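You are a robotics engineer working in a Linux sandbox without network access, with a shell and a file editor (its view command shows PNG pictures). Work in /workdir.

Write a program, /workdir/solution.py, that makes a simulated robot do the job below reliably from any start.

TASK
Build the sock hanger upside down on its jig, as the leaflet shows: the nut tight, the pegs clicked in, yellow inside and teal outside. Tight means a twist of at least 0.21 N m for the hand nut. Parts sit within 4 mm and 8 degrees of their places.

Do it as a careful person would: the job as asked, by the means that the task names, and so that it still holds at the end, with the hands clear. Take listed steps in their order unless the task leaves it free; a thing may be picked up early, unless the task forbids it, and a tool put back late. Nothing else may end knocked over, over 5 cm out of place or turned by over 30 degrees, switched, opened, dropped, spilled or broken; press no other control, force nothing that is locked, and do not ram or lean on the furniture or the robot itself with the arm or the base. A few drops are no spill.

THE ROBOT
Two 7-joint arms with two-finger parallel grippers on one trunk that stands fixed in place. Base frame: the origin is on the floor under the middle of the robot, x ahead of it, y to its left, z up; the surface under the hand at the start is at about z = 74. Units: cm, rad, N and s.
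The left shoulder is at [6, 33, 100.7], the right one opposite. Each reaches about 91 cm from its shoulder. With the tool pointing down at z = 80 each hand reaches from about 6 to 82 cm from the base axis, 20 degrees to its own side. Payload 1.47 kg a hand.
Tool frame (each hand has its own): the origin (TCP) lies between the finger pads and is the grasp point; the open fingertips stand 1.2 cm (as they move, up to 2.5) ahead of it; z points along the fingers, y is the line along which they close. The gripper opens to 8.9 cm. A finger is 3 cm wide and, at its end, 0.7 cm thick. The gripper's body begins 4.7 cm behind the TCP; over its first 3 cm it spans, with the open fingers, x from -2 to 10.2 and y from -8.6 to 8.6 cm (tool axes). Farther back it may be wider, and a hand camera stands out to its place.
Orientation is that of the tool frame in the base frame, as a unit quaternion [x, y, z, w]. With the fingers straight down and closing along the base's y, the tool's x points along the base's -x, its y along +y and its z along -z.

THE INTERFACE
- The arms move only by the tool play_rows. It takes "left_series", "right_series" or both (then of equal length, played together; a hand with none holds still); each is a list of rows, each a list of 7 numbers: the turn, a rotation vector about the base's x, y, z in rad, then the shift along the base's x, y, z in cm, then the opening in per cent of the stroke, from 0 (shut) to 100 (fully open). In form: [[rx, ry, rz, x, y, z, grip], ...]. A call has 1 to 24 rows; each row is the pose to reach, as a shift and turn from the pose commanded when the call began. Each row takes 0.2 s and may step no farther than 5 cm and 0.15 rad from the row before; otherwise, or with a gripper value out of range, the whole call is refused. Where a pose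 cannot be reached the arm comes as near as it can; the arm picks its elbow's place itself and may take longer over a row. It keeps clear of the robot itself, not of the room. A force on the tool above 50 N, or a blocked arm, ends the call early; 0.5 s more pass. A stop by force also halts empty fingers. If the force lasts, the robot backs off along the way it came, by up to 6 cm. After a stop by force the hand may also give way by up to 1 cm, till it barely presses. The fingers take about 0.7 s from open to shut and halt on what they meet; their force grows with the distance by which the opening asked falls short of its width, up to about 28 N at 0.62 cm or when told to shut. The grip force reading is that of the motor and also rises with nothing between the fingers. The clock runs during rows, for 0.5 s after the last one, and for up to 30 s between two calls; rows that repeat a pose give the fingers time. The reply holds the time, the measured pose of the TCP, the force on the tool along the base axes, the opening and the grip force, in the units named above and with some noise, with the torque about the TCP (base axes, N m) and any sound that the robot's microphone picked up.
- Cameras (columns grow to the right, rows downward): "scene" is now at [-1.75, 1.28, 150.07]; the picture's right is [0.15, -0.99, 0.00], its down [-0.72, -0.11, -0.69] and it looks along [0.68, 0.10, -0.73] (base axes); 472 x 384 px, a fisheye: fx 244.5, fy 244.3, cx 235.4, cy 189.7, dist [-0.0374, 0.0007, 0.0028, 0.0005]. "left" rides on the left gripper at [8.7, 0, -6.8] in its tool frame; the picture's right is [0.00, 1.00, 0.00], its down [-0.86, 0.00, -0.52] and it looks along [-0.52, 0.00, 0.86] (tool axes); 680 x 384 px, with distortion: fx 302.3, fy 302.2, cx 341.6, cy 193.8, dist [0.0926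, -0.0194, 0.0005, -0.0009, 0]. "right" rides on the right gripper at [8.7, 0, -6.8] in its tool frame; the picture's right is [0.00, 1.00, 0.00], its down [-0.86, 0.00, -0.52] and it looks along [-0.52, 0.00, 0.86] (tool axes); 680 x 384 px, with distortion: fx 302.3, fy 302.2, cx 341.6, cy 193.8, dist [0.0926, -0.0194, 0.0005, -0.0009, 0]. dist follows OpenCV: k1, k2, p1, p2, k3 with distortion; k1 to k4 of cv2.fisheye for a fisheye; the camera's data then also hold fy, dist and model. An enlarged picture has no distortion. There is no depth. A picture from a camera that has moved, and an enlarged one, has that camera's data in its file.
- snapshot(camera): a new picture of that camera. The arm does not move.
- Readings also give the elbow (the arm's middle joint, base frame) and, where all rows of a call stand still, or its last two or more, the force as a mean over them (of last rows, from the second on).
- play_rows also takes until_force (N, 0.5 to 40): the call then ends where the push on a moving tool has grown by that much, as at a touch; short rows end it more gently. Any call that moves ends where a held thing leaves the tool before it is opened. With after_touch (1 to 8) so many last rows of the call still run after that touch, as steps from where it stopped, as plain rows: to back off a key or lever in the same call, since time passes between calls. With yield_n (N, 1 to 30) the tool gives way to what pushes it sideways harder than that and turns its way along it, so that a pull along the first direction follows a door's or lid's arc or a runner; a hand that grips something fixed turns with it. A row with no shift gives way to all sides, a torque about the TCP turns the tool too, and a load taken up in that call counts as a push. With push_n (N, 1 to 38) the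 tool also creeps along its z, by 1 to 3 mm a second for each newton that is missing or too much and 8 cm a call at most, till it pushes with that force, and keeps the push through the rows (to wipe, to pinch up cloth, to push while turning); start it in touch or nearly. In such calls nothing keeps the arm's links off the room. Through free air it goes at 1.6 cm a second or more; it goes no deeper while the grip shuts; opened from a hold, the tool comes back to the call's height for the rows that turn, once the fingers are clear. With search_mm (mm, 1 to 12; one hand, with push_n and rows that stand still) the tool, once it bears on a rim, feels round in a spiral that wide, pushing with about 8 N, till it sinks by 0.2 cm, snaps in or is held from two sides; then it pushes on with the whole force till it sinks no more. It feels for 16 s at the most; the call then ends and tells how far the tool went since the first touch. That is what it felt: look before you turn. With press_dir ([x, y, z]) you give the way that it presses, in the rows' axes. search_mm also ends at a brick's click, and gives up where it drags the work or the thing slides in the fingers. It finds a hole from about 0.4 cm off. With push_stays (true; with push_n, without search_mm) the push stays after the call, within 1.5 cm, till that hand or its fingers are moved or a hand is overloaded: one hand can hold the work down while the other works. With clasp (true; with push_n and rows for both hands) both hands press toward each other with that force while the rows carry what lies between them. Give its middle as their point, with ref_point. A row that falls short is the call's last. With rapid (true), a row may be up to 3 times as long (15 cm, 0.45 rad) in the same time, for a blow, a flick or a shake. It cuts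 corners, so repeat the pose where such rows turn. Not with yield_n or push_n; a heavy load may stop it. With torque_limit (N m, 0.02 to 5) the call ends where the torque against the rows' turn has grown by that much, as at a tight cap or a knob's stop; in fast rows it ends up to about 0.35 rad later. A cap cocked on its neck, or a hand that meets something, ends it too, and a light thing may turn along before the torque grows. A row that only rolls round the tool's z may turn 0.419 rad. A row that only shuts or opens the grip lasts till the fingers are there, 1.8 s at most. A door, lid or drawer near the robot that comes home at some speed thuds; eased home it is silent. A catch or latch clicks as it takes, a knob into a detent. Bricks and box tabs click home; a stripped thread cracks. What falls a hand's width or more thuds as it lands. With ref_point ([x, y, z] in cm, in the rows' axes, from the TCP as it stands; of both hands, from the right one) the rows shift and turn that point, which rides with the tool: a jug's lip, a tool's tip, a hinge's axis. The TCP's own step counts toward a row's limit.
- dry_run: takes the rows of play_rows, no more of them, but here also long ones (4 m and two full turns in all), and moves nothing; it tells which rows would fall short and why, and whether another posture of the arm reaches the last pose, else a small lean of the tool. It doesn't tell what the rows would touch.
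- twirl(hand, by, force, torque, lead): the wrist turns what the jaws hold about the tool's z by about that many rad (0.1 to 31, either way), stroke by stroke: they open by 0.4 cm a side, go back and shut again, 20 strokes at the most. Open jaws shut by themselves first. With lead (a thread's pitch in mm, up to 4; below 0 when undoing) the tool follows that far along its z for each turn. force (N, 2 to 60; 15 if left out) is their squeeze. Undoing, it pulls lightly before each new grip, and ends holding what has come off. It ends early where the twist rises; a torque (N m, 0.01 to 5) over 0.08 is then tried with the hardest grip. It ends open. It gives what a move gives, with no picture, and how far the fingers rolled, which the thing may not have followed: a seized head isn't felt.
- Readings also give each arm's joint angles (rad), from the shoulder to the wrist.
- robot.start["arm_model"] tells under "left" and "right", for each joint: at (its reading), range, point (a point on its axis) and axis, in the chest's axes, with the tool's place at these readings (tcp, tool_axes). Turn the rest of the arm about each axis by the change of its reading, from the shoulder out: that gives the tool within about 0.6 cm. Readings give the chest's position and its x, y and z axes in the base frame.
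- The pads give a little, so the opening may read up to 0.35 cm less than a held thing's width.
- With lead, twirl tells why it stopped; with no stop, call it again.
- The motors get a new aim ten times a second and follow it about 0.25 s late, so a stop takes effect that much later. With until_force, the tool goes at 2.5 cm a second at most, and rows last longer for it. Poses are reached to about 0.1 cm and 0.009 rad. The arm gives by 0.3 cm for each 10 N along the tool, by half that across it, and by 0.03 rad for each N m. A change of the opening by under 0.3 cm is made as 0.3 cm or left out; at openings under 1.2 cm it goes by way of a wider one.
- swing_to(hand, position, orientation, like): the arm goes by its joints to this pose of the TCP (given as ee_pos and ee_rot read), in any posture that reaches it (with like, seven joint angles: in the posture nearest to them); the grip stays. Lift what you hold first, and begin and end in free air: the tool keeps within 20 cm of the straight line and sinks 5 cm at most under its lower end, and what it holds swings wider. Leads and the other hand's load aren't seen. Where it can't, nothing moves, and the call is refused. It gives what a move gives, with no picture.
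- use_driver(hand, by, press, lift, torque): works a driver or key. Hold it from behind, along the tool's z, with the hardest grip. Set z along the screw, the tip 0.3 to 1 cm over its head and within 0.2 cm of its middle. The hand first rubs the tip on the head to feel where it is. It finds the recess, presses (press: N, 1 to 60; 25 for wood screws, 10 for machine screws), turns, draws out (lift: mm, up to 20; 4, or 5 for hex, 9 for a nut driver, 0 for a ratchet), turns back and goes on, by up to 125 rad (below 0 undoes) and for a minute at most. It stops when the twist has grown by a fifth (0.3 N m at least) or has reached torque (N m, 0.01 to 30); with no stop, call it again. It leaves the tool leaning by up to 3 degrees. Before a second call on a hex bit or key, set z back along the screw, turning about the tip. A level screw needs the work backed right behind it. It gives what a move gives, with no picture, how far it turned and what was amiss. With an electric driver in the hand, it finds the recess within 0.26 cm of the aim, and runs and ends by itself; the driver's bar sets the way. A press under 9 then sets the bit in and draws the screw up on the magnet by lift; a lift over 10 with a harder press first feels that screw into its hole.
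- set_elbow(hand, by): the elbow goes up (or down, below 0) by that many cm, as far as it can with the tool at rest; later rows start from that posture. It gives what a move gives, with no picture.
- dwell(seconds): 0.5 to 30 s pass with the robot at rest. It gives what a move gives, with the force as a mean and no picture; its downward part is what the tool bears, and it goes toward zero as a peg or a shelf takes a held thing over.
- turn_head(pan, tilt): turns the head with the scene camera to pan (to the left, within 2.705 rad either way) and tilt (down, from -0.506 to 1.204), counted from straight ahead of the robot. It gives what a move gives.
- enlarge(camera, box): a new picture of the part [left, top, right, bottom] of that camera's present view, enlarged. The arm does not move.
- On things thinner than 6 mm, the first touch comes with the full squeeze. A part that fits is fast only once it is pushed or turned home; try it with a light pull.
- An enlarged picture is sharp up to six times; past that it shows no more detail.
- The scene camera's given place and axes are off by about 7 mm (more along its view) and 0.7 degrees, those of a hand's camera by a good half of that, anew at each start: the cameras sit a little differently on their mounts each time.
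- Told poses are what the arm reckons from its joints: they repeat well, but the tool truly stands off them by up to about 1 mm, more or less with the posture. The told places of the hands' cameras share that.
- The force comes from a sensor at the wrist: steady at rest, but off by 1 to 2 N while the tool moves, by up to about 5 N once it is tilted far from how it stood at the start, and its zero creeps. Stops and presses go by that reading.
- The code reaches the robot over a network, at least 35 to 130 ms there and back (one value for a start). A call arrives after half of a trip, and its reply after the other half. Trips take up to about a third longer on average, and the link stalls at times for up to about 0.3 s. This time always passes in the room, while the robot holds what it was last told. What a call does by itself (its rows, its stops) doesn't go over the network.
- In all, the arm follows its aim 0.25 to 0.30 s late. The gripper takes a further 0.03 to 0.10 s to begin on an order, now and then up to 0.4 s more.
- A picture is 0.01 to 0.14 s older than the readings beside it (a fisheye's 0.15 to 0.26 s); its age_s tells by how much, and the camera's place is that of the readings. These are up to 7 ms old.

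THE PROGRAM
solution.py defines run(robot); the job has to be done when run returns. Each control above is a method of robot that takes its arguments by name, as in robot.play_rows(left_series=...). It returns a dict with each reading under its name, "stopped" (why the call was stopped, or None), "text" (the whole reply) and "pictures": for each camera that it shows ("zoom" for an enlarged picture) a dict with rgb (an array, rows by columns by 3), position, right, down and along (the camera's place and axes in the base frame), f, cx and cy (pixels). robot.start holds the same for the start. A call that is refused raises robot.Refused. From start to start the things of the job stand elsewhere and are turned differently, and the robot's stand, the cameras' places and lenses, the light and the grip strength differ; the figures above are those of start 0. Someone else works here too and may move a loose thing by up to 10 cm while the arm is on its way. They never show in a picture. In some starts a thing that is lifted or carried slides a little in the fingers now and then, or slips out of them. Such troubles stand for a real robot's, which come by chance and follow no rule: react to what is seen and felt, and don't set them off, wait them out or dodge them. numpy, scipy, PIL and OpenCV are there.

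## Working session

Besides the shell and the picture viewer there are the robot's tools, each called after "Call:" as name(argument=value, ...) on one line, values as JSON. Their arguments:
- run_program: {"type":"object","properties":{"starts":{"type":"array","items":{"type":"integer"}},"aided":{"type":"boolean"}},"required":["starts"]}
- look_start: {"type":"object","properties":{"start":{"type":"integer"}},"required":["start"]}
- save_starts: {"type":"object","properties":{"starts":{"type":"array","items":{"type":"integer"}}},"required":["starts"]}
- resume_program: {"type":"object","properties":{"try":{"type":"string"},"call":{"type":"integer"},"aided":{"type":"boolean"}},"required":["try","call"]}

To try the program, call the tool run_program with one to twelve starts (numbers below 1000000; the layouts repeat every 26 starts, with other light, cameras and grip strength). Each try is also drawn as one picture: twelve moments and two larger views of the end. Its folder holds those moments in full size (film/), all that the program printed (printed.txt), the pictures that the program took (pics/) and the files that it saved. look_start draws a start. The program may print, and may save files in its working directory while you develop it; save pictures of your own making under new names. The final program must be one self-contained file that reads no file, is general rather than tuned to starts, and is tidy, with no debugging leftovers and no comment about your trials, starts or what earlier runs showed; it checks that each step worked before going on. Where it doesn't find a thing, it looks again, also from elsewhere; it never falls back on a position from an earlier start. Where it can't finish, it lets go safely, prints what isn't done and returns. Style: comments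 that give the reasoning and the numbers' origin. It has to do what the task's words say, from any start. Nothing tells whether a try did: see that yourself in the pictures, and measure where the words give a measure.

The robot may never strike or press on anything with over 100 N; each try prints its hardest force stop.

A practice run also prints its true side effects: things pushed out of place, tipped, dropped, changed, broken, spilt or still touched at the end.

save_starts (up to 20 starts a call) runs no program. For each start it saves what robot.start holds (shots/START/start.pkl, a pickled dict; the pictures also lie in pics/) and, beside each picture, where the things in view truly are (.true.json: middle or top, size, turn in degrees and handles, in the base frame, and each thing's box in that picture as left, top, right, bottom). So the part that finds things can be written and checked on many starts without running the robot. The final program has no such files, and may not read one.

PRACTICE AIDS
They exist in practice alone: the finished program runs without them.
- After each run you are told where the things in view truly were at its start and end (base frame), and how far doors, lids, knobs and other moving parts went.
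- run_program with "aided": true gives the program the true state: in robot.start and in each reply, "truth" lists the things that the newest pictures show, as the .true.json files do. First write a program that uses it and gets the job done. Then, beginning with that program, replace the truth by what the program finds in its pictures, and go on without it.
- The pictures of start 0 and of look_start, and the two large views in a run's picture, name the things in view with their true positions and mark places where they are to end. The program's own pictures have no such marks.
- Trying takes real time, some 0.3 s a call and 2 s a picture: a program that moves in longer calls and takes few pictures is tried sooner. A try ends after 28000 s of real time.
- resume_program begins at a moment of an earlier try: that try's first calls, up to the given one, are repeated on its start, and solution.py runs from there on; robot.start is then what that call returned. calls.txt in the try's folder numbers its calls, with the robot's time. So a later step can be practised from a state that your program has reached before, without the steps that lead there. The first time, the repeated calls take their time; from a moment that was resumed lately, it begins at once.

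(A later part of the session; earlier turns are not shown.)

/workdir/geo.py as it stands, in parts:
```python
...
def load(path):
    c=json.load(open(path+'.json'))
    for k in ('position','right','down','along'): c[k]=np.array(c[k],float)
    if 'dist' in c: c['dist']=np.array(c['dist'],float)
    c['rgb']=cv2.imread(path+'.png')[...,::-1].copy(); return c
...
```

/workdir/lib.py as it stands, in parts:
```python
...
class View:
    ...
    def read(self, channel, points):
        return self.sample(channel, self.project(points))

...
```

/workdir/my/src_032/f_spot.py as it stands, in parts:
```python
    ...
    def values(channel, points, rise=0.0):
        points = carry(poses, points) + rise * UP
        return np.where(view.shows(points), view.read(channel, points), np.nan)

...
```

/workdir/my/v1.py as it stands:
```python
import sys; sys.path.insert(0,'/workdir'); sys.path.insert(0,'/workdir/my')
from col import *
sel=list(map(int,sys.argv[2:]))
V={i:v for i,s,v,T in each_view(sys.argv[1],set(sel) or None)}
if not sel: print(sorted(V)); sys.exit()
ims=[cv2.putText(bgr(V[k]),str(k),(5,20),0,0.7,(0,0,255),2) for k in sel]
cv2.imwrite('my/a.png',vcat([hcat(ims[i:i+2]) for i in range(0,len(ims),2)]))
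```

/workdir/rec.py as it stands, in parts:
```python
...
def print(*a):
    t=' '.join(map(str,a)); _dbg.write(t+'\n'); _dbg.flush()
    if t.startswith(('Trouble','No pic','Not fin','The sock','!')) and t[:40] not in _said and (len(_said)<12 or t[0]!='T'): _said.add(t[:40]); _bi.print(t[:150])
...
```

```bash
cd /workdir; cat > my/cl.py <<'E'
import sys,pickle,numpy as np
L=pickle.load(open(f'runs/{sys.argv[1]}/log.pkl','rb'))
from scipy.spatial.transform import Rotation as R
for i in range(int(sys.argv[2]),min(len(L),int(sys.argv[3])+1)):
    n,k,r=L[i]
    side='left' if 'left_series' in k or k.get('hand')=='left' or k.get('camera')=='left' else 'right'
    rows=k.get(side+'_series')
    opt={a:b for a,b in k.items() if not a.endswith('series') and a not in('like','position','orientation')}
    if side+'_ee_pos' in r:
        z=R.from_quat(r[side+'_ee_rot']).as_matrix()[:,2]
        print(i,n[:5],side[0],len(rows) if rows else '',np.round(rows[-1][3:6],1) if rows else '',opt or '','->',np.round(r[side+'_ee_pos'],1),'z',z.round(2),'w',r[side+'_grip_width'],'q',np.round(r[side+'_joint angles'],1).tolist() if 'q' in sys.argv else '',(r.get('stopped') or '')[:90],r.get('heard') or '')
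    else: print(i,n,opt)
E
python3 my/cl.py 033_start133 479 530 q | cut -c1-250
```

```text
479 snapshot {'camera': 'right'}
480 play_ r 20 [ 10.2 -17.6 -10.6]  -> [ 28.7 -21.   88.5] z [ 0.26 -0.53 -0.8 ] w 3.0 q [-0.1, -0.8, 1.1, 2.8, 0.1, 1.0, 0.4]  
481 play_ r 14 [ -1.  -10.4  -9.4]  -> [ 27.7 -31.3  79. ] z [ 0.38 -0.78 -0.5 ] w 3.0 q [0.4, 0.1, 0.5, 2.9, -1.0, 1.2, 3.0]  
482 snapshot {'camera': 'right'}
483 play_ r 12 [ 2.6 -1.  20.2]  -> [ 30.4 -32.3  99.3] z [-0.11 -0.28 -0.95] w 3.0 q [0.3, -0.7, -0.0, 2.5, -0.3, 1.5, 2.4]  
484 snapshot {'camera': 'right'}
485 play_ r 17 [-0.5 45.6 -0. ]  -> [29.9 13.4 99.3] z [ 0.14 -0.25 -0.96] w 3.0 q [0.8, 0.3, 0.5, 1.6, -0.4, 1.5, 2.4]  
486 snapshot {'camera': 'right'}
487 play_ r 6 [-13.3 -13.8  -0.8]  -> [16.6 -0.5 98.5] z [ 0.28 -0.33 -0.9 ] w 3.0 q [0.9, -0.2, 0.6, 2.2, -0.2, 1.4, 2.5]  
488 snapshot {'camera': 'right'}
489 play_ r 11 [27.5 19.   0.7]  -> [44.  18.5 99.2] z [-0.   -0.05 -1.  ] w 3.0 q [0.8, 0.7, 0.3, 1.0, -0.2, 1.5, 2.6]  
490 snapshot {'camera': 'right'}
491 play_ r 17 [  0.5 -49.2  -0. ]  -> [ 44.5 -30.7  99.2] z [-0.12 -0.28 -0.95] w 3.0 q [0.2, -0.2, -0.0, 2.1, -0.3, 1.4, 2.4]  
492 snapshot {'camera': 'right'}
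493 play_ r 14 [19.6 23.  -0. ]  -> [64.1 -7.6 99.1] z [ 0.04 -0.03 -1.  ] w 3.0 q [0.3, 0.6, 0.2, 1.2, -0.1, 1.4, 1.0]  
494 snapshot {'camera': 'right'}
495 play_ r 20 [-30.7 -51.7   4.9]  -> [ 33.4 -59.4 104. ] z [ 0.01  0.   -1.  ] w 3.0 q [-0.4, -0.4, -0.3, 2.2, -0.1, 1.3, 1.0]  
496 play_ r 5 [-9.6 -1.3  1. ]  -> [ 23.8 -60.7 105. ] z [-0. -0. -1.] w 3.0 q [-0.6, -0.6, -0.3, 2.3, -0.2, 1.4, 1.1]  
497 play_ l 20 [ 31.  -35.3  -6.7]  -> [54.9 25.4 98.3] z [ 0.27  0.07 -0.96] w 3.29 q [-0.1, -0.1, 0.3, 2.2, -0.1, 0.8, 1.9]  
498 play_ l 20 [-31.7 -56.1  -6.6]  -> [ 28.  -27.8  92.1] z [ 0.51  0.15 -0.85] w 3.29 q [1.0, 0.8, 0.6, 1.2, -1.0, 1.5, 2.2]  
499 play_ l 10 [11.9 19.4 20.5]  -> [ 40.   -8.4 112.8] z [ 0.15  0.24 -0.96] w 3.0 q [0.6, 0.4, 0.6, 1.1, -0.5, 1.9, 2.1]  
500 snapshot {'camera': 'left'}
501 play_ l 10 [  4.3  27.3 -13.8]  -> [44.3 18.9 99. ] z [-0.    0.28 -0.96] w 3.0 q [0.1, -0.1, 0.4, 2.1, -0.2, 1.3, 2.1]  
502 snapshot {'camera': 'left'}
503 play_ l 15 [-20.4  41.8   6.1]  -> [ 23.8  60.7 105. ] z [-0.  0. -1.] w 3.0 q [-0.6, -0.6, -0.3, 2.3, -0.2, 1.4, 2.0]  
504 play_ r 11 [17.6 28.8 -5.8]  -> [ 41.5 -31.9  99.3] z [ 0.19 -0.24 -0.95] w 3.0 q [-0.1, -0.6, 0.3, 2.5, -0.1, 1.0, 1.2]  
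505 snapshot {'camera': 'right'}
506 play_ r 11 [22.6 24.2 -0.1]  -> [64.  -7.7 99.1] z [ 0.03 -0.03 -1.  ] w 3.0 q [0.1, 0.6, 0.4, 1.2, -0.3, 1.4, 1.1]  
507 snapshot {'camera': 'right'}
508 play_ r 20 [-41.5   4.7  -1.5]  -> [22.6 -3.2 97.5] z [ 0.2   0.15 -0.97] w 3.0 q [0.6, -0.7, 0.5, 2.6, 0.3, 0.9, -1.1]  
509 play_ r 7 [-8.9 -5.5 -0.4]  -> [13.7 -8.6 97.1] z [ 0.25  0.19 -0.95] w 3.0 q [1.0, -1.1, 0.4, 2.9, 0.2, 1.1, -1.6]  
510 set_e r   {'hand': 'right', 'by': 20} -> [13.8 -8.6 97.3] z [ 0.25  0.19 -0.95] w 3.0 q [1.3, -1.1, 0.1, 2.9, -0.1, 1.1, -1.3]  
511 snapshot {'camera': 'right'}
512 play_ r 14 [ 19.6 -29.2 -16. ]  -> [ 33.3 -37.8  81.1] z [-0.25  0.35 -0.9 ] w 3.48 q [1.1, -0.7, -1.5, 2.6, -0.5, 1.1, -2.1]  
513 set_e r   {'hand': 'right', 'by': 20} -> [ 33.3 -37.8  81.2] z [-0.25  0.35 -0.9 ] w 3.48 q [0.9, -0.2, -1.3, 2.6, 0.0, 1.0, -2.5]  
514 snapshot {'camera': 'right'}
515 play_ r 6 [-0.9  0.7 18.1]  -> [ 32.4 -37.1  99.3] z [-0.14  0.25 -0.96] w 3.0 q [0.5, -0.7, -0.7, 2.4, -0.2, 1.5, -2.0]  
516 set_e r   {'hand': 'right', 'by': 20} -> [ 32.4 -37.1  99.2] z [-0.14  0.25 -0.96] w 3.0 q [0.1, -0.6, -0.4, 2.5, 0.0, 1.4, -2.3]  
517 snapshot {'camera': 'right'}
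518 play_ r 12 [ -8.6 -23.7   5.8]  -> [ 23.8 -60.8 105. ] z [ 0. -0. -1.] w 3.0 q [-0.4, -0.6, -0.5, 2.3, -0.3, 1.4, -1.6]  
519 set_e r   {'hand': 'right', 'by': 20} -> [ 23.8 -60.8 105. ] z [-0. -0. -1.] w 3.0 q [-0.6, -0.5, -0.3, 2.3, -0.2, 1.4, -1.7]  
520 play_ l 16 [ 20.5 -41.9  -6. ]  -> [44.3 18.7 99. ] z [ 0.01  0.29 -0.96] w 3.0 q [0.0, -0.1, 0.4, 2.1, -0.2, 1.3, 2.1]  
521 snapshot {'camera': 'left'}
522 play_ l 16 [-20.5  42.    6.1]  -> [ 23.8  60.9 105.1] z [ 0.01 -0.   -1.  ] w 3.0 q [-0.6, -0.5, -0.3, 2.3, -0.2, 1.4, 2.0]  
523 play_ r 10 [18.9 23.6 -5.8]  -> [ 42.7 -37.1  99.2] z [ 0.05  0.3  -0.95] w 3.0 q [-0.1, -0.3, -0.2, 2.3, 0.3, 1.2, -1.9]  
524 snapshot {'camera': 'right'}
525 play_ r 11 [20.7 25.8 -0.5]  -> [ 63.5 -11.3  98.8] z [-0.09  0.38 -0.92] w 3.0 q [0.2, 0.5, 0.1, 1.4, 0.4, 1.3, -1.4]  
526 snapshot {'camera': 'right'}
527 play_ r 18 [-49.7   2.6  -1.7]  -> [13.8 -8.7 97. ] z [ 0.25  0.19 -0.95] w 3.0 q [0.9, -1.2, 0.5, 2.9, 0.3, 1.1, -1.7]  
528 set_e r   {'hand': 'right', 'by': 20} -> [13.8 -8.7 97.1] z [ 0.25  0.19 -0.95] w 3.0 q [1.3, -1.1, 0.1, 2.9, -0.1, 1.1, -1.3]  
529 snapshot {'camera': 'right'}
530 play_ r 20 [ 10.1 -52.1   8. ]  -> [ 23.8 -60.8 105.1] z [ 0. -0. -1.] w 3.0 q [0.0, -0.8, -0.7, 2.2, -0.5, 1.5, -0.9]  
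```

```bash
cd /workdir; cat > my/sl.py <<'E'
import sys,pickle,numpy as np,subprocess
for run in ['027_start110','027_start112','032_start134']:
    L=pickle.load(open(f'runs/{run}/log.pkl','rb'))
    for i,(n,k,r) in enumerate(L):
        if 'left the tool' in (r.get('stopped') or ''):
            print(run,[L[j][2].get('t') for j in range(i-5,i+1)])
            print(subprocess.run(['python3','my/cl.py',run,str(i-4),str(i)],capture_output=True,text=True).stdout)
            side='left' if 'left_series' in k else 'right'
            print(np.round(k[side+'_series'],1)[:9,3:6].tolist())
E
python3 my/sl.py | cut -c1-260
```

```text
027_start110 [None, 533.6, 535.0, 536.1, 537.1, 539.4]
285 play_ r 9 [ 0.1 -0.1 -4.4] {'until_force': 6} -> [ 33.7 -36.4  81.8] z [ 0.  0. -1.] w 2.88 q   
286 play_ r 2 [0. 0. 0.]  -> [ 33.7 -36.4  81.8] z [ 0.  0. -1.] w 1.2 q   
287 play_ r 2 [0. 0. 1.] {'until_force': 8} -> [ 33.7 -36.3  82.9] z [ 0.  0. -1.] w 1.2 q   
288 play_ r 2 [ 0. -0.  1.] {'until_force': 8} -> [ 33.8 -36.3  83.9] z [-0.   -0.01 -1.  ] w 1.2 q   
289 play_ r 11 [ 9.5 26.9 11.7]  -> [ 43.  -17.4  92.6] z [-0. -0. -1.] w 0.0 q  stopped in row 8 (right hand): the held thing left the tool; the commanded pose is now the 

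[[1.8, 1.8, 1.2], [3.4, 3.9, 2.3], [4.9, 6.1, 3.5], [6.2, 8.6, 4.7], [7.4, 11.3, 5.8], [8.3, 14.1, 7.0], [9.0, 17.1, 8.2], [9.4, 20.2, 9.3], [9.6, 23.5, 10.5]]
027_start112 [None, 130.8, 132.2, 133.2, 134.3, 136.2]
75 play_ l 9 [ 1.5  2.  -3.7] {'until_force': 6} -> [80.6 21.  77.2] z [ 0.34  0.45 -0.83] w 4.2 q   
76 play_ l 2 [0. 0. 0.]  -> [80.7 20.9 77.3] z [ 0.34  0.45 -0.83] w 1.23 q   
77 play_ l 1 [-0.1  0.   0.2] {'until_force': 8} -> [80.6 20.9 77.4] z [ 0.34  0.45 -0.83] w 1.23 q   
78 play_ l 2 [ 0.1 -0.   1.1] {'until_force': 8} -> [80.6 20.9 78.5] z [ 0.34  0.46 -0.82] w 1.23 q   
79 play_ l 20 [ -8.5 -16.6  19. ]  -> [78.3 21.3 93.7] z [ 0.34  0.45 -0.82] w 0.0 q  stopped in row 5 (left hand): the held thing left the tool; the commanded pose is now the  thud

[[-0.6, 0.1, 3.8], [-1.2, 0.2, 7.6], [-1.8, 0.3, 11.4], [-2.4, 0.4, 15.2], [-3.0, 0.5, 19.0], [-3.2, -0.7, 19.0], [-3.4, -1.9, 19.0], [-3.7, -3.1, 19.0], [-4.0, -4.2, 19.0]]
032_start134 [None, 171.4, 172.7, 173.5, 174.5, 176.5]
91 play_ l 9 [ 0.2  0.  -4.4] {'until_force': 6} -> [35.8 40.8 76.9] z [-0.    0.01 -1.  ] w 2.92 q   
92 play_ l 2 [0. 0. 0.]  -> [35.8 40.8 76.9] z [-0.    0.01 -1.  ] w 1.18 q   
93 play_ l 1 [-0.   0.   0.3] {'until_force': 8} -> [35.8 40.8 77.1] z [-0. -0. -1.] w 1.18 q   
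94 play_ l 2 [-0.  0.  1.] {'until_force': 8} -> [35.8 40.8 78.1] z [ 0. -0. -1.] w 1.18 q   
95 play_ l 20 [ 11.9 -45.5  14. ]  -> [41.1 36.  92.2] z [-0. -0. -1.] w 0.0 q  stopped in row 7 (left hand): the held thing left the tool; the commanded pose is now the  thud

[[0.0, 0.0, 3.5], [0.0, 0.0, 7.0], [0.0, 0.0, 10.5], [0.0, 0.0, 14.0], [2.0, -1.6, 14.0], [3.9, -3.3, 14.0], [5.7, -5.3, 14.0], [7.3, -7.5, 14.0], [8.9, -9.9, 14.0]]
```

```bash
cd /workdir; cat my/col.py; python3 - <<'E'
import pickle,numpy as np
L=pickle.load(open('runs/033_start147/log.pkl','rb'))
r=[x[2] for x in L[400:440] if x[2].get('truth')][-1]
for t in r['truth']: 
    if 'peg' in t['name']: print({k:v for k,v in t.items()})
E
```

```text
import sys,glob; sys.path.insert(0,'/workdir')
from dev import *
def parts_of(T):
    P=[]
    for t in T:
        p=shift(*t['centre'])@turn(z=np.radians(t['yaw']))
        if t.get('tilt',0)>3: continue
        if 'arm' in t['name']: P.append(Part(BAR,p@shift(-6.2,0,.7)))
        elif 'disc' in t['name']: P.append(Part(DISC,p@shift(z=.8)))
        elif 'nut' in t['name']: P.append(Part(NUT,p@shift(z=.7)))
        elif 'swivel' in t['name']: P.append(Part(PEGS[t['name'].split()[0]],p@shift(z=-3.6)))
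    return P
def mounts_of(L):
    """by the calibration pictures in the log"""
    m={}; last=L[0][2]
    for n,k,r in L:
        if 'left_ee_pos' in r: last=r
        if n=='snapshot' and k['camera']!='scene' and k['camera'] not in m and last[k['camera']+'_grip_width']>8.7:
            class R:
                start=dict(L[0][2],**{x:y for x,y in last.items() if x!='pictures'})
                def snapshot(s,camera): return r
            h=Hand(R(),k['camera'])
            if h.calibrate(): m[k['camera']]=h.mount
    return m
def each_view(run,only=None):
    L=pickle.load(open(run+'/log.pkl','rb')); m=mounts_of(L); last=L[0][2]
    for i,(n,k,r) in enumerate(L):
        if 'left_ee_pos' in r: last=r
        if n=='snapshot' and k['camera'] in m and (only is None or i in only):
            s=k['camera']; yield i,s,View(r['pictures'][s],pose_of(last,s),m[s],last[s+'_grip_width']),r.get('truth',[])
if __name__=='__main__':
    D={}
    for run in sorted(glob.glob('runs/023*'))+['runs/019_start1','runs/019_start3']:
        S=pickle.load(open(run+'/states.pkl','rb')); jig=pickle.loads(list(S.values())[0])['bench']['jig'] if S else None
        for i,s,v,T in each_view(run):
            P=parts_of(T)
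            def put(name,pts,vv):
                ok=vv.shows(pts)
                if ok.sum()>=4: D.setdefault(name,[]).append((run[5:],i,np.array([v.read(c,pts[ok]) for c in v.logs]).T))
            for p in P:
                if np.linalg.norm(p.middle-v.eye)>45 or p.kind is BAR: continue
                if sum(q.kind in PEGS.values() for q in P)>=8 and p.kind in PEGS.values(): continue
                hid=[x for q in P if q is not p and (q.kind in PEGS.values() or q.kind is NUT) for x in q.pieces()]
                if jig is not None and p.middle[2]<81: hid.append(carry(jig,barrel(JIG_RADIUS,-JIG_THICK,0,48)))
                put(p.kind.tint,carry(p.pose,p.kind.face),v.behind(hid))
            if jig is not None and len(P)<8:
                put('wood',carry(jig,np.vstack([r*spokes(24) for r in (6,9,12,14.5)])),v.behind([x for q in P if q.middle[2]>81 for x in q.pieces()],5))
    pickle.dump(D,open('my/col.pkl','wb'))
    for k,v in D.items(): print(k,len(v))
{'name': 'yellow swivel peg', 'centre': [58.2, 13.3, 85.9], 'size': [1.8, 1.2, 7.3], 'yaw': -149.0, 'tilt': 0, 'foot_top_z': [82.2, 89.5]}
{'name': 'yellow swivel peg', 'centre': [58.3, 4.7, 85.9], 'size': [1.8, 1.2, 7.3], 'yaw': -27.0, 'tilt': 0, 'foot_top_z': [82.2, 89.5]}
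{'name': 'yellow swivel peg', 'centre': [43.5, 13.2, 85.9], 'size': [1.8, 1.2, 7.3], 'yaw': -30.0, 'tilt': 1, 'foot_top_z': [82.2, 89.5]}
{'name': 'yellow swivel peg', 'centre': [43.6, 4.7, 85.9], 'size': [1.8, 1.2, 7.3], 'yaw': -150.0, 'tilt': 0, 'foot_top_z': [82.2, 89.5]}
{'name': 'yellow swivel peg', 'centre': [50.8, 17.5, 85.9], 'size': [1.8, 1.2, 7.3], 'yaw': -89.0, 'tilt': 0, 'foot_top_z': [82.2, 89.5]}
{'name': 'yellow swivel peg', 'centre': [41.8, -15.6, 78.4], 'size': [1.8, 1.2, 7.3], 'yaw': 12.0, 'tilt': 16, 'foot_top_z': [74.6, 82.2]}
{'name': 'teal swivel peg', 'centre': [46.0, -7.0, 78.3], 'size': [1.8, 1.2, 7.3], 'yaw': -96.0, 'tilt': 0, 'foot_top_z': [74.7, 82.0]}
{'name': 'teal swivel peg', 'centre': [45.6, -11.5, 78.3], 'size': [1.8, 1.2, 7.3], 'yaw': -96.0, 'tilt': 0, 'foot_top_z': [74.7, 82.0]}
```

```bash
cd /workdir; for s in 130 131 133 137 139 140 141 146 147 151 152 155; do echo "=== $s"; f=runs/033_start$s/dbg.txt; grep -n -E "^! drop (yellow|teal)|^pick (yellow|teal).* (7[4-7]|8[0-9])\.[0-9 ]*\]|^drag|Trouble|given up" $f | awk '/drop (yellow|teal)/{p=1} p' | grep -v "left the tool" | cut -c1-125 | awk '{k=$0; sub(/^[0-9]*:/,"",k); if(!(s[substr(k,1,45)]++)) print}' | head -9; done
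```

```text
=== 130
145:! drop yellow peg 3 call 333 [  1. -14.  93.] [([1.8, -14.5, 74.8], 149.0, 95)]
181:Trouble: no yellow peg can be reached
233:! drop teal peg 3 call 472 [  8. -17.  90.] []
271:pick teal peg right [ 58.5  -18.    74.77] 54.9 lean 0.75 open 3.0 cost 5.2 seat None t 922.7
277:pick teal peg right [ 61.32 -27.2   74.77] 90.1 lean 0.60 open 2.9 cost 0.9 seat 2 t 950.0
=== 131
150:! drop yellow peg 2 call 367 [ -6. -25. 103.] []
169:pick yellow peg right [ 38.41 -34.34  74.6 ] -152.6 lean 0.75 open 2.9 cost 7.1 seat 0 t 765.0
170:Trouble: the yellow peg was not taken: the fingers closed to 0.0 cm
173:pick yellow peg right [ 38.41 -34.37  74.6 ] -152.1 lean 0.75 open 2.9 cost 7.1 seat 0 t 1181.1
177:pick yellow peg right [ 35.33 -31.8   75.97] -113.5 lean 0.90 open 2.9 cost 1.3 seat 0 t 1196.6
181:pick yellow peg right [ 38.31 -33.08  75.67] -58.0 lean 1.05 open 4.2 cost 5.4 seat None t 1690.7
185:Trouble: no free way
194:pick yellow peg right [ 38.42 -34.35  74.6 ] -152.1 lean 1.05 open 2.9 cost 7.6 seat 0 t 1981.3
361:    raise Trouble('no free way')
=== 133
194:! drop yellow peg 1 call 469 [ -7. -19.  91.] []
198:Trouble: the robot refused a move: row 1 steps farther than a row can; nothing moved
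201:Trouble: a pose is out of reach
383:    raise Trouble(stopped or 'a pose is out of reach')
384:<run_path>.Trouble: a pose is out of reach
=== 137
127:! drop yellow peg 5 call 343 [ -0. -15.  93.] [([-0.2, -19.5, 76.2], -87.0, 90)]
193:drag yellow peg right [ 60.5 -25.8  76. ] [8. 0. 0.] lean 0.00
194:pick yellow peg right [ 62.34 -25.    75.35] -89.2 lean 0.30 open 4.6 cost 12.5 seat None t 791.3
200:pick yellow peg right [ 59.31 -44.75  74.6 ] -133.2 lean 0.45 open 2.9 cost 6.7 seat 4 t 822.1
282:! drop teal peg 3 call 579 [  0. -26.  99.] []
305:Trouble: the teal peg was not taken: the fingers closed to 1.8 cm
357:drag teal peg right [ 56.6 -23.2  76. ] [-1.3 -2.2  0. ] lean 0.00
358:drag teal peg right [ 62.  -23.9  75.7] [ 4.3 -2.5  0. ] lean 0.00
359:drag teal peg right [ 62.9 -28.5  75.7] [2.5 0.  0. ] lean 0.00
=== 139
176:! drop yellow peg 3 call 482 [ -5. -21.  91.] [([-6.4, -24.6, 76.2], -55.0, 90)]
212:pick yellow peg right [39.77 14.34 76.1 ] -55.3 lean 0.45 open 5.6 cost 11.7 seat None t 913.7
213:Trouble: a pose is out of reach
216:Trouble: no yellow peg is to be seen
275:! drop teal peg 2 call 795 [ -0. -14.  96.] [([1.5, -23.0, 76.2], -154.0, 90)]
292:pick teal peg left [47.38 16.41 75.95] -153.7 lean 0.45 open 4.2 cost 10.5 seat 0 t 1367.5
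312:Trouble: the socket is not where it should be
324:Trouble: the teal peg was not taken: the fingers closed to 0.0 cm
585:    raise Trouble(f'the {kind.name} was not taken: {fault}')
=== 140
124:! drop yellow peg 3 call 294 [ -1. -17.  92.] [([0.3, -15.7, 75.4], 58.0, 108)]
156:Trouble: no yellow peg can be reached
160:! drop teal peg 6 call 361 [ -1. -20. 103.] []
243:drag teal peg right [ 42.6 -17.6  76. ] [2.5 0.  0. ] lean 0.00
244:drag teal peg right [ 47.8 -13.8  75.5] [ 6.9 -4.   0. ] lean 0.25
245:Trouble: no free way
248:drag teal peg right [ 47.1 -13.   75.5] [ 6.9 -4.   0. ] lean 0.00
249:pick teal peg left [ 54.56 -15.71  74.77] 50.1 lean 0.60 open 2.9 cost 0.9 seat None t 1232.2
250:Trouble: the teal peg was not taken: the fingers met something on their way
=== 141
181:! drop yellow peg 1 call 417 [ 0. -8. 96.] [([2.6, -9.4, 82.5], 94.0, 95)]
185:drag yellow peg right [ 53.8 -10.   82.4] [ 1.3 -2.2  0. ] lean 0.00
186:drag yellow peg right [ 54.1 -10.9  82.4] [ 1.3 -2.2  0. ] lean 0.00
187:pick yellow peg right [ 54.41 -11.32  82.45] 88.4 lean 0.15 open 2.2 cost 1.1 seat None t 791.5
193:pick yellow peg right [ 61.09 -27.01  74.77] 89.6 lean 0.60 open 2.9 cost 0.9 seat 4 t 812.3
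208:! drop teal peg 6 call 481 [  5. -12. 103.] []
297:pick teal peg right [67.97 -9.14 74.77] -151.1 lean 0.00 open 3.9 cost 12.3 seat None t 1063.9
303:pick teal peg left [ 60.99 -27.1   74.77] 179.0 lean 0.90 open 2.9 cost 1.3 seat 3 t 1098.8
=== 146
146:! drop yellow peg 3 call 321 [  3. -12.  94.] [([6.9, -12.5, 74.6], -132.0, 90)]
188:drag yellow peg right [ 58.  -18.6  74.6] [ 4.  -6.9  0. ] lean 1.00
189:pick yellow peg right [ 61.46 -24.59  74.6 ] -131.1 lean 0.75 open 3.7 cost 10.3 seat 0 t 659.4
268:! drop teal peg 2 call 510 [ -2. -14.  96.] []
287:drag teal peg right [ 47.8 -19.6  74.6] [ 6.9 -4.   0. ] lean 1.00
288:pick teal peg left [ 56.75 -31.28  74.6 ] 61.6 lean 1.05 open 4.2 cost 11.4 seat 1 t 912.1
306:drag teal peg right [ 47.8 -19.7  74.6] [ 6.9 -4.   0. ] lean 1.00
307:Trouble: no free way
523:    raise Trouble('no free way')
=== 147
154:! drop yellow peg 3 call 382 [ -8. -19.  91.] []
184:pick yellow peg right [ 39.76 -13.27  76.1 ] 36.8 lean 0.90 open 2.9 cost 7.3 seat 4 t 842.7
185:Trouble: the yellow peg was not taken: the fingers closed to 0.0 cm
188:drag yellow peg right [ 38.5 -13.9  76. ] [-0. -8.  0.] lean 0.00
189:Trouble: a pose is out of reach
365:    raise Trouble(stopped or 'a pose is out of reach')
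366:<run_path>.Trouble: a pose is out of reach
=== 151
191:! drop yellow peg 1 call 451 [ -5. -27. 103.] [([-8.5, -33.5, 78.5], -131.0, 22)]
195:Trouble: stopped in row 3 (right hand): the force on the tool passed its limit at 53 N (the readings are from after the s
202:pick yellow peg right [ 43.99 -41.82  74.6 ] -174.7 lean 1.05 open 2.9 cost 7.6 seat 1 t 837.2
225:Trouble: the socket is not where it should be
233:pick yellow peg right [ 45.27 -29.3   74.6 ] -141.2 lean 0.75 open 4.2 cost 10.9 seat 1 t 1020.8
234:Trouble: the yellow peg was not taken: the fingers met something on their way
237:Trouble: no yellow peg is to be seen
241:! drop teal peg 6 call 774 [13. -1. 95.] [([-3.0, -22.7, 78.4], -119.0, 18), ([-5.9, -24.9, 78.4], -121.0, 18)]
246:Trouble: the teal peg was not taken: the fingers met something on their way
=== 152
135:! drop yellow peg 3 call 335 [ -5. -17.  95.] [([-12.0, -22.9, 76.4], -127.0, 95)]
167:drag yellow peg right [ 33.9 -33.8  76. ] [-2.5  0.   0. ] lean 0.00
168:Trouble: a pose is out of reach
356:    raise Trouble(stopped or 'a pose is out of reach')
357:<run_path>.Trouble: a pose is out of reach
=== 155
```

```bash
cd /workdir; cat > my/td.py <<'E'
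import sys,pickle,re,numpy as np
for run in sys.argv[1:]:
    L=pickle.load(open(f'runs/{run}/log.pkl','rb')); S=pickle.load(open(f'runs/{run}/states.pkl','rb'))
    b=pickle.loads(list(S.values())[-1])['bench']; jig=b['jig'][:3,3]; rack=b['rack']
    drops=[(int(m[2]),m[1]) for m in re.finditer(r'! drop (\w+) peg \d call (\d+)',open(f'runs/{run}/dbg.txt').read())]
    print('==',run,'jig',jig[:2].round(1),'rack',rack[:2,3].round(1),round(np.degrees(np.arctan2(rack[1,0],rack[0,0]))),drops)
    seen=[]
    for i,(n,k,r) in enumerate(L):
        for t in r.get('truth',[]):
            if 'swivel' in t['name'] and t.get('tilt',0)>5 and drops and i>=drops[0][0]:
                c=np.array(t['centre'])
                held=min(np.linalg.norm(c-last[s+'_ee_pos']) for s in('left','right'))<6 and min(last[s+'_grip_width'] for s in ('left','right'))<2
                if held or any(np.linalg.norm(c-d)<0.8 for d in seen): continue
                seen.append(c); loc=(np.linalg.inv(rack)@np.r_[c,1])[:2]
                if len(seen)<6: print('  ',i,t['name'][:6],c,'yaw',t['yaw'],'tilt',t['tilt'],'in rack',loc.round(1),'r %.1f'%np.linalg.norm(c[:2]-jig[:2]),t['foot_top_z'])
        if 'left_ee_pos' in r: last=r
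    del L
E
python3 my/td.py 033_start{130,131,133,137,139,140,141,146,147,151,152}
```

```text
== 033_start130 jig [51.2 -1. ] rack [ 47.  -24.2] -111 [(333, 'yellow'), (472, 'teal')]
   333 yellow [ 53.  -15.5  74.8] yaw 149.0 tilt 95 in rack [-10.3   2.5] r 14.6 [73.5, 76.0]
== 033_start131 jig [45.9 -1.1] rack [ 39.  -26.4] -97 [(367, 'yellow')]
== 033_start133 jig [41. -6.] rack [ 33.7 -26.2] -96 [(469, 'yellow')]
== 033_start137 jig [60.8 -6.2] rack [ 55.6 -27.4] -169 [(343, 'yellow'), (579, 'teal')]
   343 yellow [ 60.6 -25.7  76.2] yaw -87.0 tilt 90 in rack [-5.2 -0.7] r 19.5 [75.6, 76.8]
   441 yellow [ 62.7 -25.2  75.8] yaw -87.0 tilt 109 in rack [-7.4 -0.8] r 19.1 [74.0, 77.6]
   448 yellow [ 62.9 -24.1  76. ] yaw -122.0 tilt 109 in rack [-7.8 -1.8] r 18.0 [74.2, 77.8]
   451 yellow [ 58.8 -44.1  81.4] yaw -136.0 tilt 91 in rack [ 0. 17.] r 38.0 [80.7, 82.1]
   457 yellow [ 59.2 -44.6  74.6] yaw -134.0 tilt 90 in rack [-0.3 17.6] r 38.4 [74.0, 75.2]
== 033_start139 jig [46. 39.] rack [45.5 18.5] -96 [(482, 'yellow'), (795, 'teal')]
   482 yellow [39.6 14.4 76.2] yaw -55.0 tilt 90 in rack [ 4.7 -5.4] r 25.4 [75.6, 76.8]
   540 yellow [39.2 15.8 76.2] yaw -95.0 tilt 90 in rack [ 3.3 -6. ] r 24.2 [75.6, 76.8]
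   555 yellow [ 49.2 -42.8  97.1] yaw -176.0 tilt 58 in rack [60.6  9.9] r 81.8 [94.4, 99.7]
   556 yellow [ 37.4 -54.   74.8] yaw -108.0 tilt 95 in rack [72.9 -0.7] r 93.4 [73.5, 76.0]
   793 teal s [47.5 16.  76.2] yaw -154.0 tilt 90 in rack [2.3 2.3] r 23.0 [75.6, 76.8]
== 033_start140 jig [45.9  3.9] rack [ 41.1 -19.2] -113 [(294, 'yellow'), (361, 'teal')]
   294 yellow [ 46.2 -11.8  75.4] yaw 58.0 tilt 108 in rack [-8.8  1.8] r 15.7 [73.4, 77.4]
   571 teal s [ 46.2 -15.3  78.4] yaw -109.0 tilt 18 in rack [-5.6  3.2] r 19.2 [74.6, 82.2]
   594 yellow [ 46.9 -11.3  75.4] yaw 58.0 tilt 108 in rack [-9.5  2.3] r 15.3 [73.4, 77.4]
   595 yellow [ 50.9 -11.3  74.8] yaw 118.0 tilt 95 in rack [-11.1   5.9] r 16.0 [73.5, 76.0]
   595 teal s [ 53.7 -18.2  78.4] yaw -143.0 tilt 19 in rack [-5.9 11.2] r 23.5 [74.6, 82.2]
== 033_start141 jig [51.1 -1. ] rack [ 44.7 -24. ] -86 [(417, 'yellow'), (481, 'teal')]
   417 yellow [ 53.7 -10.4  82.5] yaw 94.0 tilt 95 in rack [-12.8  10.1] r 9.8 [81.2, 83.7]
   436 yellow [ 54.4 -11.5  82.5] yaw 89.0 tilt 95 in rack [-11.7  10.7] r 11.0 [81.2, 83.7]
   444 yellow [ 61.1 -27.3  80.8] yaw 94.0 tilt 95 in rack [ 4.6 16.1] r 28.2 [79.5, 82.0]
   450 yellow [ 61.1 -27.2  74.8] yaw 90.0 tilt 95 in rack [ 4.5 16.1] r 28.1 [73.5, 76.0]
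   495 teal s [68.1 -9.3 74.8] yaw -151.0 tilt 95 in rack [-12.8  24.5] r 18.9 [73.5, 76.0]
== 033_start146 jig [51.1 -6.1] rack [ 43.4 -31.1] -104 [(321, 'yellow'), (510, 'teal')]
   321 yellow [ 58.  -18.6  74.6] yaw -132.0 tilt 90 in rack [-15.8  11.1] r 14.3 [74.0, 75.2]
   387 yellow [ 61.6 -24.7  74.6] yaw -132.0 tilt 90 in rack [-10.8  16.1] r 21.4 [74.0, 75.2]
== 033_start147 jig [50.6  8.9] rack [ 43.8 -11.7] -94 [(382, 'yellow')]
   438 yellow [ 41.8 -15.6  78.4] yaw 12.0 tilt 16 in rack [ 4.  -1.7] r 26.1 [74.6, 82.2]
== 033_start151 jig [ 61. -11.] rack [ 51.4 -34.1] -111 [(451, 'yellow'), (774, 'teal')]
   451 yellow [ 52.5 -44.5  78.5] yaw -131.0 tilt 22 in rack [9.3 4.8] r 34.6 [74.7, 82.3]
   464 yellow [ 45.8 -42.5  75.2] yaw 18.0 tilt 90 in rack [ 9.8 -2.1] r 35.0 [74.1, 76.3]
   464 teal s [ 58.4 -34.1  78.4] yaw -120.0 tilt 21 in rack [-2.6  6.5] r 23.3 [74.6, 82.1]
   464 teal s [ 55.5 -36.   78.4] yaw -121.0 tilt 19 in rack [0.2 4.5] r 25.6 [74.6, 82.2]
   465 yellow [ 44.1 -42.1  74.6] yaw 4.0 tilt 90 in rack [10.1 -3.9] r 35.4 [74.0, 75.2]
== 033_start152 jig [ 46.  -11.1] rack [ 34.9 -34.8] -89 [(335, 'yellow')]
   335 yellow [ 34.  -34.   76.4] yaw -127.0 tilt 95 in rack [-0.8 -0.8] r 25.9 [75.1, 77.6]
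```

```bash
cd /workdir; python3 - <<'E'
import pickle,numpy as np
for run,lo,hi in(('033_start131',430,470),('033_start133',470,516),('033_start146',560,640),('033_start137',640,700)):
    L=pickle.load(open(f'runs/{run}/log.pkl','rb'))
    seen={}
    for i in range(lo,min(hi,len(L))):
        for t in L[i][2].get('truth',[]):
            if 'swivel' in t['name'] and t['centre'][2]<85: seen.setdefault((t['name'][:6],*t['centre'],t['yaw'],t['tilt']),[]).append(i)
    print(run)
    for k,v in seen.items(): print('  ',k,v[:4])
E
python3 my/v1.py runs/033_start133 482 514 505 484
```

```text
033_start131
   ('yellow', 36.4, -30.5, 78.3, -97.0, 0) [430, 431, 432, 433]
   ('teal s', 41.7, -22.1, 78.3, -97.0, 0) [430, 431, 432, 441]
   ('teal s', 41.1, -26.5, 78.3, -97.0, 0) [430, 431, 432, 433]
   ('teal s', 40.6, -31.0, 78.3, -97.0, 0) [433, 434, 435, 436]
   ('teal s', 45.3, -27.0, 78.3, -97.0, 0) [458, 459]
033_start133
   ('yellow', 27.0, -30.0, 78.4, -84.0, 0) [470, 471, 472, 473]
   ('teal s', 36.4, -22.0, 78.3, -96.0, 0) [470, 471, 472, 473]
   ('teal s', 35.9, -26.5, 78.3, -96.0, 0) [470, 471, 472, 473]
   ('yellow', 27.0, -30.0, 78.3, -84.0, 0) [481, 482, 483, 484]
033_start146
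033_start137
```

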